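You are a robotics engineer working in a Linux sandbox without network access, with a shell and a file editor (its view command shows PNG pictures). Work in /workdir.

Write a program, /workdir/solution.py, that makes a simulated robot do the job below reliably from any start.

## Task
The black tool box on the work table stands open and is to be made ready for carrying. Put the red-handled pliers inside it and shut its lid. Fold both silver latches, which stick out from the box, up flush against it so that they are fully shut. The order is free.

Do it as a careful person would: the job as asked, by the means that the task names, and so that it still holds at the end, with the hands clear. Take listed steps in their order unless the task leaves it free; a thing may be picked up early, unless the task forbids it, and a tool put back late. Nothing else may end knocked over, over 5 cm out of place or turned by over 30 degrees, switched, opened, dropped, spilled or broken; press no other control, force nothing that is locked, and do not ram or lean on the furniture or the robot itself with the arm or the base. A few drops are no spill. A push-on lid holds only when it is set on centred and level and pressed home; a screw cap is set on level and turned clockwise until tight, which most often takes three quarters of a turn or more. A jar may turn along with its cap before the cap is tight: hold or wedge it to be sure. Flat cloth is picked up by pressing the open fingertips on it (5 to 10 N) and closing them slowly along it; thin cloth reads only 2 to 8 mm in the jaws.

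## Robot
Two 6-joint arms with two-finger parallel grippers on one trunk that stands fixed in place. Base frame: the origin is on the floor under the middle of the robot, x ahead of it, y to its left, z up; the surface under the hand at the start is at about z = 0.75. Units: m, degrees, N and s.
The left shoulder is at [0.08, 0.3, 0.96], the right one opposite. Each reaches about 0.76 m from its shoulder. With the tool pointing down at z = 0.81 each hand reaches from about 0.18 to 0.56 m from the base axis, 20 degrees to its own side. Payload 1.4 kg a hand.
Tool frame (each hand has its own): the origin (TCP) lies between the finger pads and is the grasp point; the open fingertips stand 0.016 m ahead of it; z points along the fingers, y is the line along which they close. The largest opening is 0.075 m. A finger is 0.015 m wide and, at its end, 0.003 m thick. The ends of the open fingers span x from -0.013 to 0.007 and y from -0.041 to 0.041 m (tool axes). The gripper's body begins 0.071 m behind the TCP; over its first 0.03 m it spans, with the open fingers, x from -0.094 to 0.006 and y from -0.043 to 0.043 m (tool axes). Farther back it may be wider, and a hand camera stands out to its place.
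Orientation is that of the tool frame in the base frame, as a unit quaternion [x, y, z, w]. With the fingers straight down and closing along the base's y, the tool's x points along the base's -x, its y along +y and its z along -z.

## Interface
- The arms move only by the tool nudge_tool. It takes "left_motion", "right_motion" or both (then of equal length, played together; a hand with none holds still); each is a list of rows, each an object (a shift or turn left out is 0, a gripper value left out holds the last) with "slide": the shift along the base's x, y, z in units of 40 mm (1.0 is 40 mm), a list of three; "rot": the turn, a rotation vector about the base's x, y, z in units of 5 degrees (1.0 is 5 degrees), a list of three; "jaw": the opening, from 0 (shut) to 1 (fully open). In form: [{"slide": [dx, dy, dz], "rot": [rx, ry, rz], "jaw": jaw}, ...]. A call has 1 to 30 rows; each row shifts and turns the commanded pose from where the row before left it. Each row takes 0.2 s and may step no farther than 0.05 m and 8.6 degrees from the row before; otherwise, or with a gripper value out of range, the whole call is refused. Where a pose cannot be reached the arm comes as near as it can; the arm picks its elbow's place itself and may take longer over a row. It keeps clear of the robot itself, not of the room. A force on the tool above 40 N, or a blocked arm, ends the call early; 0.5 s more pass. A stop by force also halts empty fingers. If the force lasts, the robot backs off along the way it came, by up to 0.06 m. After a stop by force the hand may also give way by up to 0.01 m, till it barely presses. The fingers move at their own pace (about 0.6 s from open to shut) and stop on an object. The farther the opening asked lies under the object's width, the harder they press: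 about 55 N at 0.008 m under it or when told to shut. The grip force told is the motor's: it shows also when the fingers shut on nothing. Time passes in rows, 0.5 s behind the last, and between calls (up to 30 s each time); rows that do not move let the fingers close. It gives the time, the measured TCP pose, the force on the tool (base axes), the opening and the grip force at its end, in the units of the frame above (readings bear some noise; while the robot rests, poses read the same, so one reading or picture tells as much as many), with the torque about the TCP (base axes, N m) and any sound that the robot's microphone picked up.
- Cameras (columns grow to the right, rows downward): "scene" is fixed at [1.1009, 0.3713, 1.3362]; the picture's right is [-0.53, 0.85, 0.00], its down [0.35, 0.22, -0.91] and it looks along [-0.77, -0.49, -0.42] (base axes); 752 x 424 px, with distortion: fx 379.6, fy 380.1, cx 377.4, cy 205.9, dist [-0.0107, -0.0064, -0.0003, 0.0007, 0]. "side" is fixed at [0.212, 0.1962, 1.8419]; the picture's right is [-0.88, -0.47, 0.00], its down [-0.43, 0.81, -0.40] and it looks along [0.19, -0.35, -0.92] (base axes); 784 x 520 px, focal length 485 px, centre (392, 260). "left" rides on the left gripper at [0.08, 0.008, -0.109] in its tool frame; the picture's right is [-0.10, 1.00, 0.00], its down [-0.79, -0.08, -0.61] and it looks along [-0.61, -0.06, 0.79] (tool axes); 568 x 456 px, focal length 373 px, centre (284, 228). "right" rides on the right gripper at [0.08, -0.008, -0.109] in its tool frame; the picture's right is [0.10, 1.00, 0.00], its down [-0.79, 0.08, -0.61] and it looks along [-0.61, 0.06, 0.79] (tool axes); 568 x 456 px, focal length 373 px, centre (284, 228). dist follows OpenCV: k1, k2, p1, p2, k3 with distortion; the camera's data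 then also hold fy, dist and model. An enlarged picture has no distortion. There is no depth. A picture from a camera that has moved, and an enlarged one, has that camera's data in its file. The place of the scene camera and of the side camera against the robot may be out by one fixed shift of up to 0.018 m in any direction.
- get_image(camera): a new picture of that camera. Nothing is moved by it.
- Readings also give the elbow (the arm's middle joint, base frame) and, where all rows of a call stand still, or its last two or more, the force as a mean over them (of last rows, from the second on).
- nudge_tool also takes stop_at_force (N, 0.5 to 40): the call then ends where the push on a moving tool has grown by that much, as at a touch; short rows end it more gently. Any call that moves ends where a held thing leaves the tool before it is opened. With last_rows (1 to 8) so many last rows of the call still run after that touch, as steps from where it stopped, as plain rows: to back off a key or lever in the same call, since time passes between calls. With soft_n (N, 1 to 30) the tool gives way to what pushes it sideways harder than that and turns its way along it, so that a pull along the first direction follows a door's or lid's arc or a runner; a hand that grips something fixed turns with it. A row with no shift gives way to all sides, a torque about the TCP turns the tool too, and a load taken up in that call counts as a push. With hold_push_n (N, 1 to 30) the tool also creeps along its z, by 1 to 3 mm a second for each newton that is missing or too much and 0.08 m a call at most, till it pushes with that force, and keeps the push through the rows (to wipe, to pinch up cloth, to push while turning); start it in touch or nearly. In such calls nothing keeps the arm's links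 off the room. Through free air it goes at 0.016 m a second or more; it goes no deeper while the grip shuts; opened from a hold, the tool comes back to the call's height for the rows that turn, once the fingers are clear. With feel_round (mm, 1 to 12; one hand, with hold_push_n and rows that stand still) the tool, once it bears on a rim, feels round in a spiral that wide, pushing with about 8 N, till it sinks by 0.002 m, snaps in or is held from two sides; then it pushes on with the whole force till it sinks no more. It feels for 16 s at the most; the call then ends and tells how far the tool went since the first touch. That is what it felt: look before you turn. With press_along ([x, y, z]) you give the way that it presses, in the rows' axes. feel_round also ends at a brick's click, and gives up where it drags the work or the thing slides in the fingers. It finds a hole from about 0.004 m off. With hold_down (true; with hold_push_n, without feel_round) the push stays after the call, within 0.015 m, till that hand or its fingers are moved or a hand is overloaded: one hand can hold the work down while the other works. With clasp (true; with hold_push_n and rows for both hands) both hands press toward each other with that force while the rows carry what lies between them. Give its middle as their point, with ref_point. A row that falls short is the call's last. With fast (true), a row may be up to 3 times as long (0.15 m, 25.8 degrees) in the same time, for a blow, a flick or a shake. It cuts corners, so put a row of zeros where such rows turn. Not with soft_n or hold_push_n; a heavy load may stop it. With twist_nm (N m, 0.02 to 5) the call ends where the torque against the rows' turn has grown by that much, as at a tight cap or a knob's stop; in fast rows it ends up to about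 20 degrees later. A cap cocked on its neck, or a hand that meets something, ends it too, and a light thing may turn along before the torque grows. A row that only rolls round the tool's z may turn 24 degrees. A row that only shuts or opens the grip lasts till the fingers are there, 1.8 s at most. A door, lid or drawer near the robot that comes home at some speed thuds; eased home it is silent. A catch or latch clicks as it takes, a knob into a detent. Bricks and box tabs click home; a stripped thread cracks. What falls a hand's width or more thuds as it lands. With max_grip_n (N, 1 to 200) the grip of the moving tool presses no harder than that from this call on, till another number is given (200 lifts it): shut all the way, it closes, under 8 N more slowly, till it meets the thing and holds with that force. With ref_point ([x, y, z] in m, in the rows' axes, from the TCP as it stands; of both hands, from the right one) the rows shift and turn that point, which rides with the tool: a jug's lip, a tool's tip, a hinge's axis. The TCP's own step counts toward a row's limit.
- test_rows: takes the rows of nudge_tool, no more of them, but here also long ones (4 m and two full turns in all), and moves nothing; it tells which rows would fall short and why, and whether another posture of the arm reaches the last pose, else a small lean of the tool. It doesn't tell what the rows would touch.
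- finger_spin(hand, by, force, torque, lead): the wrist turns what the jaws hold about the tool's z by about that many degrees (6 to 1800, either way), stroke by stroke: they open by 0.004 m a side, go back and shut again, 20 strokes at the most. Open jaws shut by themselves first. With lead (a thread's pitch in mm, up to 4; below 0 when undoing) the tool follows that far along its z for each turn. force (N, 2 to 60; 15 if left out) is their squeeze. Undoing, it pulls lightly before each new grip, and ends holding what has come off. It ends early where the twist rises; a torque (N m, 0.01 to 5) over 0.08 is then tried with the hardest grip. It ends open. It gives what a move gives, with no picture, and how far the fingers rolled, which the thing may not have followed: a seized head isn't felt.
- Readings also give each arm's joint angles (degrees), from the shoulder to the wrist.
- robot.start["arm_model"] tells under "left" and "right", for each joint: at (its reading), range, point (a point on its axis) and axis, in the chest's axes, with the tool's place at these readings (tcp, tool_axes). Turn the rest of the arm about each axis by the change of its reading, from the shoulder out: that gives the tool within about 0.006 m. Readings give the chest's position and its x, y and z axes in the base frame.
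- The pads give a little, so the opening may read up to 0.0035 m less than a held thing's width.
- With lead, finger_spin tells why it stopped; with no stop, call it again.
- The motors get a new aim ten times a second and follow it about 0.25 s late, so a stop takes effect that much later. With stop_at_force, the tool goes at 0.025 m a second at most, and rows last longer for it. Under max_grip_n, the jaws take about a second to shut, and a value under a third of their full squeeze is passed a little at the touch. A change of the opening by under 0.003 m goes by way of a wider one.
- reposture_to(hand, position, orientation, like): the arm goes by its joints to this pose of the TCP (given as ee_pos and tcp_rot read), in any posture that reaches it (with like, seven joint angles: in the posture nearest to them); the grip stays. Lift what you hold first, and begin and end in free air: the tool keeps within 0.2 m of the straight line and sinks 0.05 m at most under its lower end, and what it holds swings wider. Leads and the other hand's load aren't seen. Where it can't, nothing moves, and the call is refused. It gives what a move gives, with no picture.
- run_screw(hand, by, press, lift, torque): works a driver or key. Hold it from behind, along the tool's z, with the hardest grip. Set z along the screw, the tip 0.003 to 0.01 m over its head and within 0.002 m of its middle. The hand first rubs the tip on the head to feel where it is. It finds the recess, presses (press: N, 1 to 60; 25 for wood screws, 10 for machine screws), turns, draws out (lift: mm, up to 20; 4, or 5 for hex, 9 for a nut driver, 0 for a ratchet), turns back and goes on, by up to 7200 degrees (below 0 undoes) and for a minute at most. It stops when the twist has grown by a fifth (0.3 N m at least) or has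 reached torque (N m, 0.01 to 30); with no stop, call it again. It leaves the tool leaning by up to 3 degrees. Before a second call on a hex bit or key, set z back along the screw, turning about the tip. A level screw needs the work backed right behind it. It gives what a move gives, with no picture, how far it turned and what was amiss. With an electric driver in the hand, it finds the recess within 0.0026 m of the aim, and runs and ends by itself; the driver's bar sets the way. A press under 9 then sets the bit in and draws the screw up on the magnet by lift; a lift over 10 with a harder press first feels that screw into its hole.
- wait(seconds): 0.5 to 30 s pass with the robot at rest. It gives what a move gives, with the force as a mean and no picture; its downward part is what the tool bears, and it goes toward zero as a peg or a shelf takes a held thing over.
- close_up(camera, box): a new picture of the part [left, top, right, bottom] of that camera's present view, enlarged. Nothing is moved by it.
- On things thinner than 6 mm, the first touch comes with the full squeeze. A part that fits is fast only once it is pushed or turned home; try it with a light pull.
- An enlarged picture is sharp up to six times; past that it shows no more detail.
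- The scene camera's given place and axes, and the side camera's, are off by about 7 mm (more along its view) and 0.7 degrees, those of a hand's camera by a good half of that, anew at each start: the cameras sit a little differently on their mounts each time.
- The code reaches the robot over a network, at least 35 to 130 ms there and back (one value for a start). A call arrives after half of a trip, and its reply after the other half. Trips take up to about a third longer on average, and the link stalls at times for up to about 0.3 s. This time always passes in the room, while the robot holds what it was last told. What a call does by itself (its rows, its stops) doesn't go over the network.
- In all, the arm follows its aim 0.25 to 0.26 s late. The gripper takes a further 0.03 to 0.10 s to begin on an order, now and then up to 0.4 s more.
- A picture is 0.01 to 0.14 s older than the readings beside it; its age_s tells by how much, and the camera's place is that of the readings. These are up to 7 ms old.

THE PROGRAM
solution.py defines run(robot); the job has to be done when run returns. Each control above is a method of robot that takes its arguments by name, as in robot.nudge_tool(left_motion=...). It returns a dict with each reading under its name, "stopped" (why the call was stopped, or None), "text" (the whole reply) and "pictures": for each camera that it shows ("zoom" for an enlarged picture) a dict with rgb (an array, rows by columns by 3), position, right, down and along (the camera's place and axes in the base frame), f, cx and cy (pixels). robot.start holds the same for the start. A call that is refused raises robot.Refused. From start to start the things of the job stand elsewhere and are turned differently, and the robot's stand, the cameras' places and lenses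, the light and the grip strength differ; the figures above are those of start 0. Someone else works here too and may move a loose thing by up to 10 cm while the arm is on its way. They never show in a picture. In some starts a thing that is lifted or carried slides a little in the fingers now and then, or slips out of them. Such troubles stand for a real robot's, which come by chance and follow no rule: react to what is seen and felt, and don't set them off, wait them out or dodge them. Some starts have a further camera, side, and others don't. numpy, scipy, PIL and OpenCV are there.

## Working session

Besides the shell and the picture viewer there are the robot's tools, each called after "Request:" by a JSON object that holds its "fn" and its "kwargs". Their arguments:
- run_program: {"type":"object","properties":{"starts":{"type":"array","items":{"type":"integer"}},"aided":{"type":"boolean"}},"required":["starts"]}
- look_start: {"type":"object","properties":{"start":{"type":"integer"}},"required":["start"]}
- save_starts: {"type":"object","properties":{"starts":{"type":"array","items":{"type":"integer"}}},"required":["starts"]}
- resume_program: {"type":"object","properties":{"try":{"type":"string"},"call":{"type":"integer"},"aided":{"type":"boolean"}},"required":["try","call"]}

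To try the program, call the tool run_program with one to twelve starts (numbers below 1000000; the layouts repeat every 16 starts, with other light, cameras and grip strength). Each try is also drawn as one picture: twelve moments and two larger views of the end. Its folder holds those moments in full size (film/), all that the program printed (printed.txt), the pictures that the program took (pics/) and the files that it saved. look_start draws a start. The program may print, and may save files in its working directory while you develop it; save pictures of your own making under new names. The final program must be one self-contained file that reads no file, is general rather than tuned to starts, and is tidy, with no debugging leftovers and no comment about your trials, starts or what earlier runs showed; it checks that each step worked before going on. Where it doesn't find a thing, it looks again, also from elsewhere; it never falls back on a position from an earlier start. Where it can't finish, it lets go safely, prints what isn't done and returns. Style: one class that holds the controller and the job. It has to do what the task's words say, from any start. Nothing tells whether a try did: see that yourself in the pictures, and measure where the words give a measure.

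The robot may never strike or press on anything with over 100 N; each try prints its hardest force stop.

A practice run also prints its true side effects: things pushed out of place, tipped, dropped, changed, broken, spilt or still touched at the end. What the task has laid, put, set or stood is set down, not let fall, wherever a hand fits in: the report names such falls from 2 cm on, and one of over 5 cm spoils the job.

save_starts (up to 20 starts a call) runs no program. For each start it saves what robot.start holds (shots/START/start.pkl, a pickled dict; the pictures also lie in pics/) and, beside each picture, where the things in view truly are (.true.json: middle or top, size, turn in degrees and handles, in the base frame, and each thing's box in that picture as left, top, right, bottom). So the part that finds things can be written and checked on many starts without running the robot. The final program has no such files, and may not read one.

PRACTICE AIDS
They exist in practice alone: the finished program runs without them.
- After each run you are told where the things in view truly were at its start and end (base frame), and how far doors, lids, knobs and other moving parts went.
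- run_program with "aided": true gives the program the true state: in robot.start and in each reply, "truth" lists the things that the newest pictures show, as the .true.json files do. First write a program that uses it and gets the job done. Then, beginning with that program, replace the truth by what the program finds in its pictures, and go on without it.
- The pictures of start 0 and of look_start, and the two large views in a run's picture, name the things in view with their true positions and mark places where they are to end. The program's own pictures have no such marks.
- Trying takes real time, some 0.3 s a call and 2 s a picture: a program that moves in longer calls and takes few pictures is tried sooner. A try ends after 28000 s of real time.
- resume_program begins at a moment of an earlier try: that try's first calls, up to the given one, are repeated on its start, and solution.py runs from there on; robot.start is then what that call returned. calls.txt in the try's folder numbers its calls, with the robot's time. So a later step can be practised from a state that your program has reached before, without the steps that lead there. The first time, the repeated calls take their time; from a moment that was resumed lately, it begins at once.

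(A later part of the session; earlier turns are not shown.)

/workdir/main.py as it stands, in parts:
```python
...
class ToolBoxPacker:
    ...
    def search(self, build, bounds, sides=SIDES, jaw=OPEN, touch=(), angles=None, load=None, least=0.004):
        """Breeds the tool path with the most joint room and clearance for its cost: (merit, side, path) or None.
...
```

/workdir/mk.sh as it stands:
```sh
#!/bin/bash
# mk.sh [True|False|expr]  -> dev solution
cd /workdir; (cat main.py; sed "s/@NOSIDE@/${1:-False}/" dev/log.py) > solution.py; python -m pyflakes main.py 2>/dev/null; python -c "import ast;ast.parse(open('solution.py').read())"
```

```bash
cd /workdir && ./mk.sh True && cat dev/log.py
```

```text
# ---- development logging
import pickle, time, traceback
NO_SIDE = @NOSIDE@
_log = open('log.txt', 'w')
def L(*a): print(*a, file=_log, flush=True)
np.set_printoptions(suppress=True, precision=3, linewidth=200)
class Dev(ToolBoxPacker):
    shots = []; depth = 0; truth = {}
    def note(self, r):
        for x in r.get('truth', []): self.truth[x['name'] if 'top' not in x else 'floor'] = x
    def tr(self):
        t = self.truth
        if not all(k in t for k in ('tool box', 'tool box lid', 'left catch', 'right catch')): return ''
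        return f"lid {t['tool box lid']['now']} L {t['left catch']['now']} R {t['right catch']['now']} box {t['tool box']['centre']} pl {t.get('pliers',{}).get('centre')} {t.get('pliers',{}).get('yaw')} tilt {t.get('pliers',{}).get('tilt')}"
    def play(self, side, rows, **o):
        aim = self.aim[side]
        try: super().play(side, rows, **o)
        finally:
            r = self.reading; self.note(r); d = to_vector(inv(shift(*aim[:3, 3])) @ self.read_pose(side) @ inv(inv(shift(*aim[:3, 3])) @ aim))
            tip = (inv(self.box) @ self.tool(side) @ inv(FINGERTIP))[:3, 3]
            extra = [l for l in r['text'].split('\n') if 'heard' in l or 'reach' in l]
            L('  ' * self.depth + f"{side[0]} t{r['time_s']} n{len(rows)} tip {tip} err {np.round(d[:3]*1000)} {np.round(np.degrees(d[3:]),1)} trim {np.round(self.trim[side]*1000)} F {r[side+'_force']} T {r[side+'_ft_torque']} w {r[side+'_grip_width']}", r['stopped'] or '', extra or '', '|', self.tr())
    def take_picture(self, camera):
        p = super().take_picture(camera)
        keep = {k: getattr(self, k) for k in ('state', 'covariance', 'angles', 'box_found', 'pliers', 'load', 'jaw', 'last_look', 'obstacles')}
        keep['pliers'] = self.pliers and tuple(self.pliers); keep['load'] = {k: v and tuple(v) for k, v in self.load.items()}
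        keep['reading'] = {k: v for k, v in self.reading.items() if k != 'pictures'}
        self.shots.append(pickle.dumps((camera, {k: v for k, v in p.items() if k not in ('rgb', 'light')}, cv2.imencode('.png', p['rgb'])[1], keep, self.truth)))
        L('  ' * self.depth + f'picture #{len(self.shots)-1} {camera}')
        return p
    def fuse(self, picture, fit, limit=np.inf):
        ok = super().fuse(picture, fit, limit)
        if not ok: L('  ' * self.depth + 'SURPRISE ' + picture['name'])
        return ok
    def observe(self, picture, anywhere=False, lids=()):
        f = super().observe(picture, anywhere, lids)
        L('  ' * self.depth + f"observe {picture['name']} {anywhere}", f and f"q {f['fitted'].sum()/f['expected'].sum():.2f} n {f['expected'].round()} ang {f['angles'].round(1)}", 'box', self.state[0, :3], np.degrees(self.state[0, 3:]).round(1), (np.degrees(self.joint_errors(picture['name'])).round(1).tolist(), (self.shoulder_error(picture['name']) * 1000).round().tolist()) if picture['name'] in SIDES else '')
        return f
    def spot_pliers(self, picture, near=None, raised=0.0):
        m = super().spot_pliers(picture, near, raised)
        L('  ' * self.depth + f"spot {picture['name']} score {m.score:.2f} shown {m.shown:.2f} at {middle(m)} {np.degrees(np.arctan2(m.pose[1,0],m.pose[0,0])):.1f} spread {m.spread:.0f} raised {raised:.3f}")
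        return m
    def measure_lid(self, pictures):
        m = super().measure_lid(pictures)
        L('  ' * self.depth + f"lidangle {m}")
        return m
    def scan_angles(self, part, pictures):
        m = super().scan_angles(part, pictures)
        L('  ' * self.depth + f"angle {PART_NAMES[part]} {m}")
        return m
    def search(self, *a, **k):
        p = super().search(*a, **k)
        L('  ' * self.depth + 'search', p and (round(float(p[0]), 2), p[1], np.degrees(self.inverse(p[1], p[2][[0, -1]])[0]).round().tolist()))
        return p
def _wrap(name):
    inner = getattr(ToolBoxPacker, name)
    def outer(self, *a, **k):
        L('  ' * self.depth + name, [x for x in a if isinstance(x, (str, int))]); self.depth += 1
        try: return inner(self, *a, **k)
        except RuntimeError as e: L('  ' * self.depth + '!!', e); raise
        finally: self.depth -= 1
    setattr(Dev, name, outer)
for _n in 'restate_aim sink note_obstacle travel back_off settle touch_down find_box sight_box find_pliers inspect_pliers pick_up seize tug plan_lifting aim_at_box set_down let_go stow_pliers shut_lid draw_lid leave_lid lower_lid fold_latch check_part draw_back'.split():
    if hasattr(ToolBoxPacker, _n): _wrap(_n)
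def run(robot):
    if NO_SIDE: robot.start['pictures'].pop('side', None)
    j = Dev(robot); j.note(robot.start)
    try: j.run()
    except Exception: L(traceback.format_exc()); print(traceback.format_exc()[-600:])
    pickle.dump(({k: v for k, v in robot.start.items()}, j.shots), open('shots.pkl', 'wb'))
    print('t', j.reading['time_s'], 'cpu', round(time.process_time()))
```

Request:
{"fn": "run_program", "kwargs": {"starts": [297,294,300,310,316,301,303,304], "aided": true}}

```text
start 297: the program ran to its end; ended at 376 s after 154 calls; force stops 0; side effects: none; picture: runs/034_start297/film.png
truly, at the start (base frame, m): pliers middle [0.394, -0.191, 0.758], turned -128.0 degrees; tool box top [0.622, 0.07, 0.76], turned -135.0 degrees; tool box lid middle [0.742, -0.059, 0.975], turned to 105.0 degrees (shut 0.0, open 105.0); left catch middle [0.607, 0.236, 0.841], turned to 100.0 degrees (shut 0.0, open 100.0); right catch middle [0.452, 0.081, 0.835], turned to 100.0 degrees (shut 0.0, open 100.0); screw middle [0.537, -0.221, 0.821], turned -135.0 degrees; chair seat middle [0.538, -0.492, 0.79], turned -135.0 degrees; tool box middle [0.621, 0.069, 0.82], turned -135.0 degrees; screw middle [0.713, -0.192, 0.769], turned 156.0 degrees; screw middle [0.732, -0.197, 0.771], turned -19.0 degrees; screw middle [0.74, -0.206, 0.77], turned -131.0 degrees; screw middle [0.744, -0.181, 0.767], turned 75.0 degrees; flat screwdriver middle [0.336, -0.679, 0.764], turned -39.0 degrees; screw middle [0.749, -0.2, 0.771], turned -158.0 degrees; screw middle [0.758, -0.225, 0.769], turned 87.0 degrees; screw middle [0.746, -0.16, 0.766], turned 48.0 degrees
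truly, at the end (base frame, m): pliers middle [0.619, 0.034, 0.767], turned 23.0 degrees; tool box top [0.622, 0.069, 0.76], turned -135.0 degrees; tool box lid middle [0.615, 0.073, 0.921], turned to -0.0 degrees (shut 0.0, open 105.0); left catch middle [0.613, 0.231, 0.872], turned to 0.1 degrees (shut 0.0, open 100.0); right catch middle [0.458, 0.074, 0.869], turned to 0.0 degrees (shut 0.0, open 100.0); flat screwdriver middle [0.336, -0.679, 0.764], turned -39.0 degrees; chair seat middle [0.538, -0.492, 0.79], turned -135.0 degrees; tension knob middle [0.159, -0.78, 0.846], turned to 720.0 degrees (shut 0.0, open 2160.0); screw middle [0.537, -0.221, 0.821], turned -135.0 degrees; screw middle [0.622, -0.316, 0.821], turned -135.0 degrees; rocking housing middle [0.201, -0.816, 0.809], turned to -0.0 degrees (shut 0.0, open 12.0)
truly, parts that move: tool box lid turns from 0 (shut) to 105 (open) degrees: 105 at the start, -0 to 105 on the way, -0 at the end; left catch turns from 0 (shut) to 100 (open) degrees: 100 at the start, 0.1 to 100 on the way, 0.1 at the end; right catch turns from 0 (shut) to 100 (open) degrees: 100 at the start, 0 to 100 on the way, 0 at the end; tension knob turns from 0 (shut) to 2160 (open) degrees: 720 at the start, 720 to 720 on the way, 720 at the end; gas lift column slides from 0 (shut) to 100 (open) mm: 100 at the start, 100 to 100 on the way, 100 at the end; rocking housing turns from 0 (shut) to 12 (open) degrees: -0 at the start, -0 to -0 on the way, -0 at the end
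Trying again: something lies too close beside the pliers.
Done: the pliers are in the box, and its lid and both latches are shut.
t 375.5 cpu 150

start 294: the program ran to its end; ended at 298 s after 129 calls; force stops 0; side effects: none; picture: runs/034_start294/film.png
truly, at the start (base frame, m): pliers middle [0.473, -0.273, 0.758], turned 111.0 degrees; tool box top [0.591, 0.139, 0.76], turned -90.0 degrees; tool box lid middle [0.767, 0.133, 0.975], turned to 105.0 degrees (shut 0.0, open 105.0); left catch middle [0.462, 0.247, 0.841], turned to 100.0 degrees (shut 0.0, open 100.0); right catch middle [0.463, 0.027, 0.835], turned to 100.0 degrees (shut 0.0, open 100.0); tool box middle [0.59, 0.137, 0.82], turned -90.0 degrees; screw middle [0.736, -0.126, 0.821], turned -90.0 degrees
truly, at the end (base frame, m): pliers middle [0.624, 0.089, 0.767], turned -70.0 degrees; tool box top [0.591, 0.138, 0.76], turned -90.0 degrees; tool box lid middle [0.583, 0.136, 0.921], turned to -0.0 degrees (shut 0.0, open 105.0); left catch middle [0.47, 0.246, 0.872], turned to 0.1 degrees (shut 0.0, open 100.0); right catch middle [0.471, 0.026, 0.869], turned to 0.0 degrees (shut 0.0, open 100.0)
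truly, parts that move: tool box lid turns from 0 (shut) to 105 (open) degrees: 105 at the start, -0 to 105 on the way, -0 at the end; left catch turns from 0 (shut) to 100 (open) degrees: 100 at the start, 0.1 to 100 on the way, 0.1 at the end; right catch turns from 0 (shut) to 100 (open) degrees: 100 at the start, 0 to 100 on the way, 0 at the end
Done: the pliers are in the box, and its lid and both latches are shut.
t 297.6 cpu 95

start 300: the program ran to its end; ended at 422 s after 201 calls; force stops 0; side effects: none; picture: runs/034_start300/film.png
truly, at the start (base frame, m): pliers middle [0.534, -0.234, 0.758], turned 90.0 degrees; tool box top [0.591, 0.139, 0.76], turned -90.0 degrees; tool box lid middle [0.767, 0.133, 0.975], turned to 105.0 degrees (shut 0.0, open 105.0); left catch middle [0.462, 0.247, 0.841], turned to 100.0 degrees (shut 0.0, open 100.0); right catch middle [0.463, 0.027, 0.835], turned to 100.0 degrees (shut 0.0, open 100.0); tool box middle [0.59, 0.137, 0.82], turned -90.0 degrees; cross-head screwdriver middle [0.766, 0.05, 0.764], turned -95.0 degrees
truly, at the end (base frame, m): pliers middle [0.634, 0.083, 0.767], turned -76.0 degrees; tool box top [0.591, 0.139, 0.76], turned -90.0 degrees; tool box lid middle [0.583, 0.136, 0.921], turned to -0.0 degrees (shut 0.0, open 105.0); left catch middle [0.47, 0.246, 0.872], turned to 0.0 degrees (shut 0.0, open 100.0); right catch middle [0.471, 0.026, 0.869], turned to 0.0 degrees (shut 0.0, open 100.0)
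truly, parts that move: tool box lid turns from 0 (shut) to 105 (open) degrees: 105 at the start, -0 to 105 on the way, -0 at the end; left catch turns from 0 (shut) to 100 (open) degrees: 100 at the start, -0 to 100 on the way, 0 at the end; right catch turns from 0 (shut) to 100 (open) degrees: 100 at the start, 0 to 100 on the way, 0 at the end
Trying again: right hand: stopped in row 21 (right hand): the held thing left the tool; the commanded pose is now the measured one.
Trying again: right hand: stopped in row 21 (right hand): the held thing left the tool; the commanded pose is now the measured one.
Trying again: right hand: stopped in row 21 (right hand): the held thing left the tool; the commanded pose is now the measured one.
Done: the pliers are in the box, and its lid and both latches are shut.
t 422.2 cpu 140

start 310: the program ran to its end; ended at 287 s after 117 calls; force stops 0; side effects: none; picture: runs/034_start310/film.png
truly, at the start (base frame, m): pliers middle [0.473, -0.273, 0.758], turned 111.0 degrees; tool box top [0.591, 0.139, 0.76], turned -90.0 degrees; tool box lid middle [0.767, 0.133, 0.975], turned to 105.0 degrees (shut 0.0, open 105.0); left catch middle [0.462, 0.247, 0.841], turned to 100.0 degrees (shut 0.0, open 100.0); right catch middle [0.463, 0.027, 0.835], turned to 100.0 degrees (shut 0.0, open 100.0); tool box middle [0.59, 0.137, 0.82], turned -90.0 degrees; screw middle [0.736, -0.126, 0.821], turned -90.0 degrees; cross-head screwdriver middle [0.766, 0.05, 0.764], turned -95.0 degrees
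truly, at the end (base frame, m): pliers middle [0.639, 0.086, 0.768], turned 109.0 degrees; tool box top [0.591, 0.139, 0.76], turned -90.0 degrees; tool box lid middle [0.583, 0.136, 0.921], turned to -0.0 degrees (shut 0.0, open 105.0); left catch middle [0.47, 0.247, 0.872], turned to 0.0 degrees (shut 0.0, open 100.0); right catch middle [0.471, 0.027, 0.869], turned to 0.0 degrees (shut 0.0, open 100.0)
truly, parts that move: tool box lid turns from 0 (shut) to 105 (open) degrees: 105 at the start, -0 to 105 on the way, -0 at the end; left catch turns from 0 (shut) to 100 (open) degrees: 100 at the start, -0 to 100 on the way, 0 at the end; right catch turns from 0 (shut) to 100 (open) degrees: 100 at the start, -0 to 100 on the way, 0 at the end
Done: the pliers are in the box, and its lid and both latches are shut.
t 286.9 cpu 96

start 316: the program ran to its end; ended at 286 s after 108 calls; force stops 0; side effects: none; picture: runs/034_start316/film.png
truly, at the start (base frame, m): pliers middle [0.534, -0.234, 0.758], turned 90.0 degrees; tool box top [0.591, 0.139, 0.76], turned -90.0 degrees; tool box lid middle [0.767, 0.133, 0.975], turned to 105.0 degrees (shut 0.0, open 105.0); left catch middle [0.462, 0.247, 0.841], turned to 100.0 degrees (shut 0.0, open 100.0); right catch middle [0.463, 0.027, 0.835], turned to 100.0 degrees (shut 0.0, open 100.0); tool box middle [0.59, 0.137, 0.82], turned -90.0 degrees; cross-head screwdriver middle [0.766, 0.05, 0.764], turned -95.0 degrees
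truly, at the end (base frame, m): pliers middle [0.636, 0.095, 0.768], turned 105.0 degrees; tool box top [0.591, 0.139, 0.76], turned -90.0 degrees; tool box lid middle [0.584, 0.136, 0.921], turned to -0.0 degrees (shut 0.0, open 105.0); left catch middle [0.47, 0.246, 0.872], turned to 0.0 degrees (shut 0.0, open 100.0); right catch middle [0.471, 0.027, 0.869], turned to 0.0 degrees (shut 0.0, open 100.0)
truly, parts that move: tool box lid turns from 0 (shut) to 105 (open) degrees: 105 at the start, -0 to 105 on the way, -0 at the end; left catch turns from 0 (shut) to 100 (open) degrees: 100 at the start, -0 to 100 on the way, 0 at the end; right catch turns from 0 (shut) to 100 (open) degrees: 100 at the start, 0 to 100 on the way, 0 at the end
Done: the pliers are in the box, and its lid and both latches are shut.
t 286.0 cpu 99

start 301: the program ran to its end; ended at 259 s after 97 calls; force stops 0; side effects: none; picture: runs/034_start301/film.png
truly, at the start (base frame, m): pliers middle [0.242, -0.131, 0.758], turned -128.0 degrees; tool box top [0.587, 0.034, 0.76], turned -135.0 degrees; tool box lid middle [0.707, -0.095, 0.975], turned to 105.0 degrees (shut 0.0, open 105.0); left catch middle [0.572, 0.201, 0.841], turned to 100.0 degrees (shut 0.0, open 100.0); right catch middle [0.417, 0.045, 0.835], turned to 100.0 degrees (shut 0.0, open 100.0); screw middle [0.502, -0.256, 0.821], turned -135.0 degrees; screw middle [0.587, -0.351, 0.821], turned -135.0 degrees; chair seat middle [0.502, -0.527, 0.79], turned -135.0 degrees; screw middle [0.678, -0.227, 0.769], turned 156.0 degrees; screw middle [0.684, -0.224, 0.766], turned -90.0 degrees; screw middle [0.696, -0.232, 0.771], turned -19.0 degrees; screw middle [0.705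, -0.241, 0.77], turned -131.0 degrees; tool box middle [0.585, 0.033, 0.82], turned -135.0 degrees; washer middle [0.703, -0.216, 0.763], turned -75.0 degrees; screw middle [0.708, -0.216, 0.767], turned 75.0 degrees; screw middle [0.714, -0.235, 0.771], turned -158.0 degrees
truly, at the end (base frame, m): pliers middle [0.572, 0.004, 0.767], turned 40.0 degrees; tool box top [0.586, 0.032, 0.76], turned -134.0 degrees; tool box lid middle [0.578, 0.035, 0.921], turned to -0.0 degrees (shut 0.0, open 105.0); left catch middle [0.574, 0.194, 0.872], turned to 0.1 degrees (shut 0.0, open 100.0); right catch middle [0.421, 0.035, 0.869], turned to 0.0 degrees (shut 0.0, open 100.0); chair seat middle [0.502, -0.527, 0.79], turned -135.0 degrees; flat screwdriver middle [0.301, -0.714, 0.764], turned -39.0 degrees; screw middle [0.587, -0.351, 0.821], turned -135.0 degrees; tension knob middle [0.124, -0.815, 0.846], turned to 720.0 degrees (shut 0.0, open 2160.0); gas lift column middle [0.185, -0.869, 1.078], slid to 0.1 (shut 0.0, open 0.1)
truly, parts that move: tool box lid turns from 0 (shut) to 105 (open) degrees: 105 at the start, -0 to 105 on the way, -0 at the end; left catch turns from 0 (shut) to 100 (open) degrees: 100 at the start, 0.1 to 100 on the way, 0.1 at the end; right catch turns from 0 (shut) to 100 (open) degrees: 100 at the start, 0 to 100 on the way, 0 at the end; gas lift column slides from 0 (shut) to 100 (open) mm: 100 at the start, 100 to 100 on the way, 100 at the end; tension knob turns from 0 (shut) to 2160 (open) degrees: 720 at the start, 720 to 720 on the way, 720 at the end
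Done: the pliers are in the box, and its lid and both latches are shut.
t 258.6 cpu 101

start 303: the program ran to its end; ended at 360 s after 157 calls; force stops 0; side effects: none; picture: runs/034_start303/film.png
truly, at the start (base frame, m): pliers middle [0.293, -0.112, 0.758], turned -75.0 degrees; tool box top [0.622, -0.001, 0.76], turned -135.0 degrees; tool box lid middle [0.742, -0.13, 0.975], turned to 105.0 degrees (shut 0.0, open 105.0); left catch middle [0.607, 0.166, 0.841], turned to 100.0 degrees (shut 0.0, open 100.0); right catch middle [0.452, 0.01, 0.835], turned to 100.0 degrees (shut 0.0, open 100.0); screw middle [0.537, -0.292, 0.821], turned -135.0 degrees; chair seat middle [0.538, -0.563, 0.79], turned -135.0 degrees; screw middle [0.713, -0.263, 0.769], turned 156.0 degrees; washer middle [0.738, -0.251, 0.763], turned -75.0 degrees; screw middle [0.744, -0.252, 0.767], turned 75.0 degrees; screw middle [0.749, -0.271, 0.771], turned -158.0 degrees; screw middle [0.746, -0.231, 0.766], turned 48.0 degrees; screw middle [0.751, -0.242, 0.766], turned -104.0 degrees; tool box middle [0.621, -0.002, 0.82], turned -135.0 degrees; cross-head screwdriver middle [0.683, -0.188, 0.764], turned -140.0 degrees; screw tray middle [0.771, -0.278, 0.77], turned -135.0 degrees
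truly, at the end (base frame, m): pliers middle [0.601, -0.034, 0.767], turned -116.0 degrees; tool box top [0.622, -0.001, 0.76], turned -135.0 degrees; tool box lid middle [0.615, 0.002, 0.921], turned to -0.0 degrees (shut 0.0, open 105.0); left catch middle [0.613, 0.16, 0.872], turned to 0.1 degrees (shut 0.0, open 100.0); right catch middle [0.458, 0.004, 0.869], turned to 0.0 degrees (shut 0.0, open 100.0); chair seat middle [0.538, -0.563, 0.79], turned -135.0 degrees; flat screwdriver middle [0.336, -0.749, 0.764], turned -39.0 degrees; screw middle [0.622, -0.387, 0.821], turned -135.0 degrees; tension knob middle [0.159, -0.85, 0.846], turned to 720.0 degrees (shut 0.0, open 2160.0)
truly, parts that move: tool box lid turns from 0 (shut) to 105 (open) degrees: 105 at the start, -0 to 105 on the way, -0 at the end; left catch turns from 0 (shut) to 100 (open) degrees: 100 at the start, 0.1 to 100 on the way, 0.1 at the end; right catch turns from 0 (shut) to 100 (open) degrees: 100 at the start, 0 to 100 on the way, 0 at the end; tension knob turns from 0 (shut) to 2160 (open) degrees: 720 at the start, 720 to 720 on the way, 720 at the end
Trying again: the pliers have moved.
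Done: the pliers are in the box, and its lid and both latches are shut.
t 359.7 cpu 143

start 304: the program ran to its end; ended at 290 s after 121 calls; force stops 0; side effects: none; picture: runs/034_start304/film.png
truly, at the start (base frame, m): pliers middle [0.251, -0.132, 0.758], turned -123.0 degrees; tool box top [0.587, -0.036, 0.76], turned -135.0 degrees; tool box lid middle [0.707, -0.165, 0.975], turned to 105.0 degrees (shut 0.0, open 105.0); left catch middle [0.572, 0.13, 0.841], turned to 100.0 degrees (shut 0.0, open 100.0); right catch middle [0.417, -0.025, 0.835], turned to 100.0 degrees (shut 0.0, open 100.0); screw middle [0.502, -0.327, 0.821], turned -135.0 degrees; screw middle [0.678, -0.298, 0.769], turned 156.0 degrees; screw middle [0.684, -0.295, 0.766], turned -90.0 degrees; screw middle [0.693, -0.305, 0.766], turned 174.0 degrees; screw middle [0.696, -0.303, 0.771], turned -19.0 degrees; chair seat middle [0.502, -0.598, 0.79], turned -135.0 degrees; screw middle [0.705, -0.312, 0.77], turned -131.0 degrees; washer middle [0.703, -0.286, 0.763], turned -75.0 degrees; screw middle [0.708, -0.287, 0.767], turned 75.0 degrees; screw middle [0.71, -0.266, 0.766], turned 48.0 degrees; screw middle [0.714, -0.306, 0.771], turned -158.0 degrees
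truly, at the end (base frame, m): pliers middle [0.539, -0.057, 0.766], turned -153.0 degrees; tool box top [0.585, -0.038, 0.76], turned -134.0 degrees; tool box lid middle [0.578, -0.035, 0.921], turned to -0.0 degrees (shut 0.0, open 105.0); left catch middle [0.574, 0.123, 0.872], turned to 0.1 degrees (shut 0.0, open 100.0); right catch middle [0.421, -0.035, 0.869], turned to 0.0 degrees (shut 0.0, open 100.0); screw middle [0.502, -0.327, 0.821], turned -135.0 degrees; chair seat middle [0.502, -0.598, 0.79], turned -135.0 degrees; screw middle [0.587, -0.422, 0.821], turned -135.0 degrees; flat screwdriver middle [0.301, -0.785, 0.764], turned -39.0 degrees
truly, parts that move: tool box lid turns from 0 (shut) to 105 (open) degrees: 105 at the start, -0 to 105 on the way, -0 at the end; left catch turns from 0 (shut) to 100 (open) degrees: 100 at the start, 0 to 100 on the way, 0.1 at the end; right catch turns from 0 (shut) to 100 (open) degrees: 100 at the start, 0 to 100 on the way, 0 at the end
Trying again: the pliers have moved.
Done: the pliers are in the box, and its lid and both latches are shut.
t 289.6 cpu 115
```

```bash
cd /workdir && grep -n -B7 -A4 "held thing left" runs/034_start300/log.txt | cut -c1-300 | head -80; grep -c . runs/034_start300/log.txt; grep -h "held thing left" runs/03*/printed.txt runs/02[5-9]*/printed.txt | sort | uniq -c
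```

```text
71-        r t73.7 n1 tip [-0.058 -0.379 -0.006] err [ 2.  1. 17.] [ 0.5 -0.6 -0.4] trim [ 2. -2. -4.] F [-0.8, 0.3, 4.6] T [-0.05, 0.17, 0.0] w 0.0749   | lid 105.0 L 100.0 R 100.0 box [0.59, 0.137, 0.82] pl [0.534, -0.234, 0.758] 90.0 tilt 1
72-      picture #7 right
73-      spot right score 0.91 shown 0.94 at [ 0.532 -0.236  0.756] 91.6 spread 2 raised -0.011
74-      spot right score 0.94 shown 0.91 at [ 0.531 -0.231  0.767] 91.5 spread 0 raised 0.000
75-      r t77.7 n4 tip [-0.064 -0.378 -0.007] err [-4.  2. 16.] [1.  0.8 0.1] trim [ 2. -2. -4.] F [-5.9, 0.1, 5.1] T [-0.1, 0.05, 0.0] w 0.0502   | lid 105.0 L 100.0 R 100.0 box [0.59, 0.137, 0.82] pl [0.537, -0.234, 0.758] 90.0 tilt 1
76-    plan_lifting ['right']
77-      search (2.44, 'right', [[-2.0, 59.0, 68.0, 55.0, -16.0, 86.0], [-2.0, 39.0, 59.0, 73.0, -16.0, 86.0]])
78:    r t85.6 n21 tip [-0.059 -0.375  0.183] err [-0. -1. -8.] [-0.3  0.9  0. ] trim [0. 0. 0.] F [0.6, 0.2, 0.1] T [0.02, 0.01, -0.03] w 0.0 stopped in row 21 (right hand): the held thing left the tool; the commanded pose is now the measured one ['heard: thud'] | lid 105.0 L 100.0 R 100.0 box [0.5
79:    !! right hand: stopped in row 21 (right hand): the held thing left the tool; the commanded pose is now the measured one
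80:  !! right hand: stopped in row 21 (right hand): the held thing left the tool; the commanded pose is now the measured one
81-draw_back []
82-  back_off ['left']
83-  r t87.2 n4 tip [-0.059 -0.374  0.183] err [-0.  0.  0.] [-0.  0.  0.] trim [0. 0. 0.] F [-0.1, -0.8, 0.9] T [0.02, 0.01, 0.01] w 0.0179   | lid 105.0 L 100.0 R 100.0 box [0.59, 0.137, 0.82] pl [0.533, -0.239, 0.758] 94.0 tilt 1
84-  back_off ['right']
--
142-        r t130.7 n1 tip [-0.057 -0.383 -0.005] err [ 2.  3. 14.] [ 0.3 -0.5 -0. ] trim [ 1. -2. -4.] F [-3.6, 0.8, 4.3] T [-0.12, 0.2, 0.0] w 0.0745   | lid 105.0 L 100.0 R 100.0 box [0.59, 0.137, 0.82] pl [0.533, -0.239, 0.758] 94.0 tilt 1
143-      picture #13 right
144-      spot right score 0.90 shown 0.94 at [ 0.531 -0.241  0.757] 95.7 spread 2 raised -0.010
145-      spot right score 0.93 shown 0.92 at [ 0.531 -0.237  0.767] 95.7 spread 0 raised 0.000
146-      r t134.3 n4 tip [-0.063 -0.383 -0.006] err [-4.  3. 13.] [0.7 0.9 0.1] trim [ 1. -2. -4.] F [-6.0, -0.3, 4.5] T [-0.05, -0.16, -0.07] w 0.0505   | lid 105.0 L 100.0 R 100.0 box [0.59, 0.137, 0.82] pl [0.535, -0.238, 0.758] 95.0 tilt 1
147-    plan_lifting ['right']
148-      search (2.43, 'right', [[-2.0, 60.0, 65.0, 58.0, -15.0, 82.0], [-2.0, 39.0, 58.0, 74.0, -15.0, 82.0]])
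149:    r t141.9 n21 tip [-0.06  -0.378  0.183] err [-1.  1. -9.] [-0.1  0.8  0.3] trim [0. 0. 0.] F [0.2, 1.2, 0.7] T [0.01, 0.0, 0.0] w 0.0 stopped in row 21 (right hand): the held thing left the tool; the commanded pose is now the measured one ['heard: thud'] | lid 105.0 L 100.0 R 100.0 box [0.59
150:    !! right hand: stopped in row 21 (right hand): the held thing left the tool; the commanded pose is now the measured one
151:  !! right hand: stopped in row 21 (right hand): the held thing left the tool; the commanded pose is now the measured one
152-draw_back []
153-  back_off ['left']
154-  r t143.5 n4 tip [-0.06  -0.378  0.183] err [0. 0. 0.] [ 0. -0.  0.] trim [0. 0. 0.] F [-0.2, 0.5, 0.6] T [-0.01, 0.02, 0.0] w 0.0179   | lid 105.0 L 100.0 R 100.0 box [0.59, 0.137, 0.82] pl [0.537, -0.243, 0.758] 98.0 tilt 1
155-  back_off ['right']
--
249-    picture #22 right
250-    observe right False q 0.72 n [472. 624.   0.   0.] ang [  0. 105. 100. 100.] box [0.588 0.145 0.767] [ 1.8 -0.4  0.8] ([1.2, -0.0, 0.6, -2.2, -0.2, -1.1], [-10.0, -5.0, 10.0])
251-    settle ['right']
252-      r t226.3 n2 tip [ 0.011 -0.063  0.234] err [ -3.  -5. -16.] [-2.4  1.8 -0.2] trim [12.  8. 10.] F [-10.6, -5.8, -4.6] T [-0.03, -0.1, -0.04] w 0.0483   | lid 105.0 L 100.0 R 100.0 box [0.59, 0.137, 0.82] pl [0.598, 0.063, 0.989] -77.0 tilt 39
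253-      r t227.1 n1 tip [ 0.011 -0.064  0.235] err [ -2.  -4. -19.] [-2.6  1.9 -0.2] trim [11.  8. 15.] F [-4.6, -2.8, -4.7] T [0.0, -0.14, -0.02] w 0.0483   | lid 105.0 L 100.0 R 100.0 box [0.59, 0.137, 0.82] pl [0.598, 0.063, 0.99] -77.0 tilt 39
254-      r t227.9 n1 tip [ 0.011 -0.064  0.235] err [ -1.  -4. -21.] [-2.6  1.9 -0.2] trim [ 9.  7. 16.] F [0.0, -0.1, -2.3] T [-0.05, -0.08, 0.0] w 0.0483   | lid 105.0 L 100.0 R 100.0 box [0.59, 0.137, 0.82] pl [0.598, 0.063, 0.989] -77.0 tilt 39
255-      r t228.7 n1 tip [ 0.01  -0.064  0.232] err [ -2.  -4. -25.] [-2.7  2.5 -0.1] trim [ 8.  7. 17.] F [-8.0, -4.0, -4.2] T [0.0, -0.14, 0.03] w 0.0483   | lid 105.0 L 100.0 R 100.0 box [0.59, 0.137, 0.82] pl [0.596, 0.062, 0.987] -77.0 tilt 39
256:    r t233.4 n22 tip [ 0.032 -0.047  0.071] err [-1. -3. 26.] [-0.1  0.4 -0.1] trim [0. 0. 0.] F [8.7, 4.8, -1.5] T [0.03, -0.02, 0.03] w 0.0 stopped in row 21 (right hand): the held thing left the tool; the commanded pose is now the measured one ['heard: thud'] | lid 105.0 L 100.0 R 100.0 box [
257:    !! right hand: stopped in row 21 (right hand): the held thing left the tool; the commanded pose is now the measured one
258:  !! right hand: stopped in row 21 (right hand): the held thing left the tool; the commanded pose is now the measured one
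259-draw_back []
260-  back_off ['left']
261-  r t235.4 n4 tip [ 0.032 -0.047  0.07 ] err [ 0. -0. -1.] [ 0. -0.  0.] trim [0. 0. 0.] F [-0.7, -0.5, 0.8] T [0.0, -0.01, 0.01] w 0.0179   | lid 105.0 L 100.0 R 100.0 box [0.59, 0.137, 0.82] pl [0.634, 0.084, 0.766] -76.0 tilt 1
262-  back_off ['right']
425
      1 Trying again: left hand: stopped in row 10 (left hand): the held thing left the tool; the commanded pose is now the measured one.
      1 Trying again: left hand: stopped in row 12 (left hand): the held thing left the tool; the commanded pose is now the measured one.
      1 Trying again: left hand: stopped in row 13 (left hand): the held thing left the tool; the commanded pose is now the measured one.
      1 Trying again: left hand: stopped in row 14 (left hand): the held thing left the tool; the commanded pose is now the measured one.
      1 Trying again: left hand: stopped in row 15 (left hand): the held thing left the tool; the commanded pose is now the measured one.
      1 Trying again: left hand: stopped in row 19 (left hand): the held thing left the tool; the commanded pose is now the measured one.
      1 Trying again: left hand: stopped in row 22 (left hand): the held thing left the tool; the commanded pose is now the measured one.
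      1 Trying again: right hand: stopped in row 12 (right hand): the held thing left the tool; the commanded pose is now the measured one.
      1 Trying again: right hand: stopped in row 16 (right hand): the held thing left the tool; the commanded pose is now the measured one.
      1 Trying again: right hand: stopped in row 19 (right hand): the held thing left the tool; the commanded pose is now the measured one.
      3 Trying again: right hand: stopped in row 21 (right hand): the held thing left the tool; the commanded pose is now the measured one.
```

View /workdir/runs/034_start300/film.png

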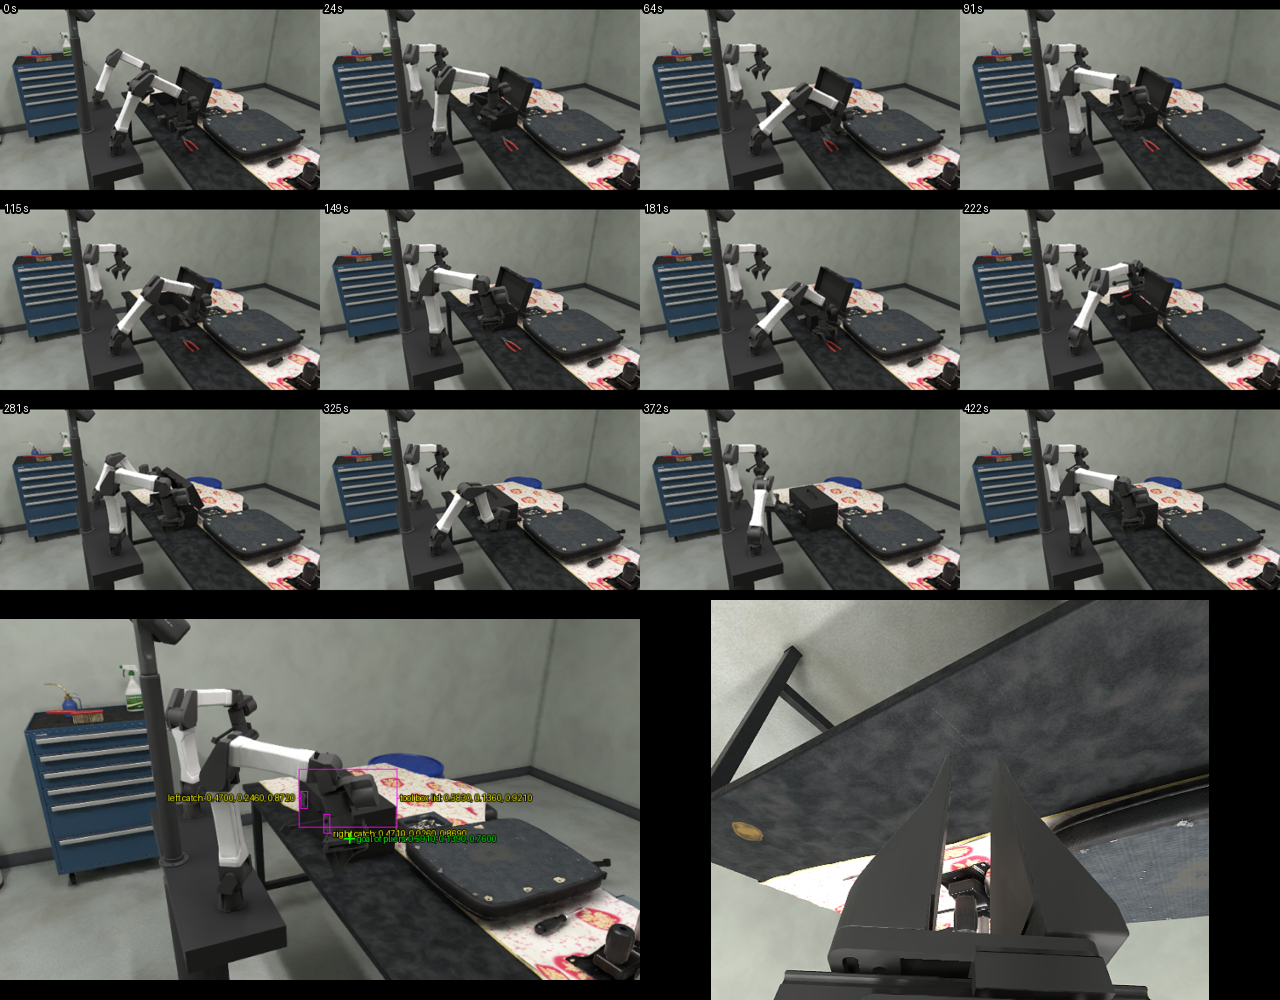

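```bash
cd /workdir && cp main.py dev/main_v32.py && cp main.py solution.py && python - <<'E'
import ast,re
s=open('solution.py').read()
t=ast.parse(s)
names=[n.name for n in ast.walk(t) if isinstance(n,ast.FunctionDef)]
for n in names:
    if len(re.findall(r'\b'+n+r'\b',s))<2: print('unused',n)
for n in t.body:
    if isinstance(n,ast.Assign):
        for x in ast.walk(n.targets[0]):
            if isinstance(x,ast.Name) and len(re.findall(r'\b'+x.id+r'\b',s))<2: print('unused const',x.id)
print([l for l in s.split('\n') if re.search(r'open\(|truth|pickle|start \d|trial|TODO|debug',l)])
print(max(map(len,s.split('\n'))))
E
python -m pyflakes solution.py
```

```text
unused __init__
[]
120
python3.13: No module named pyflakes
```

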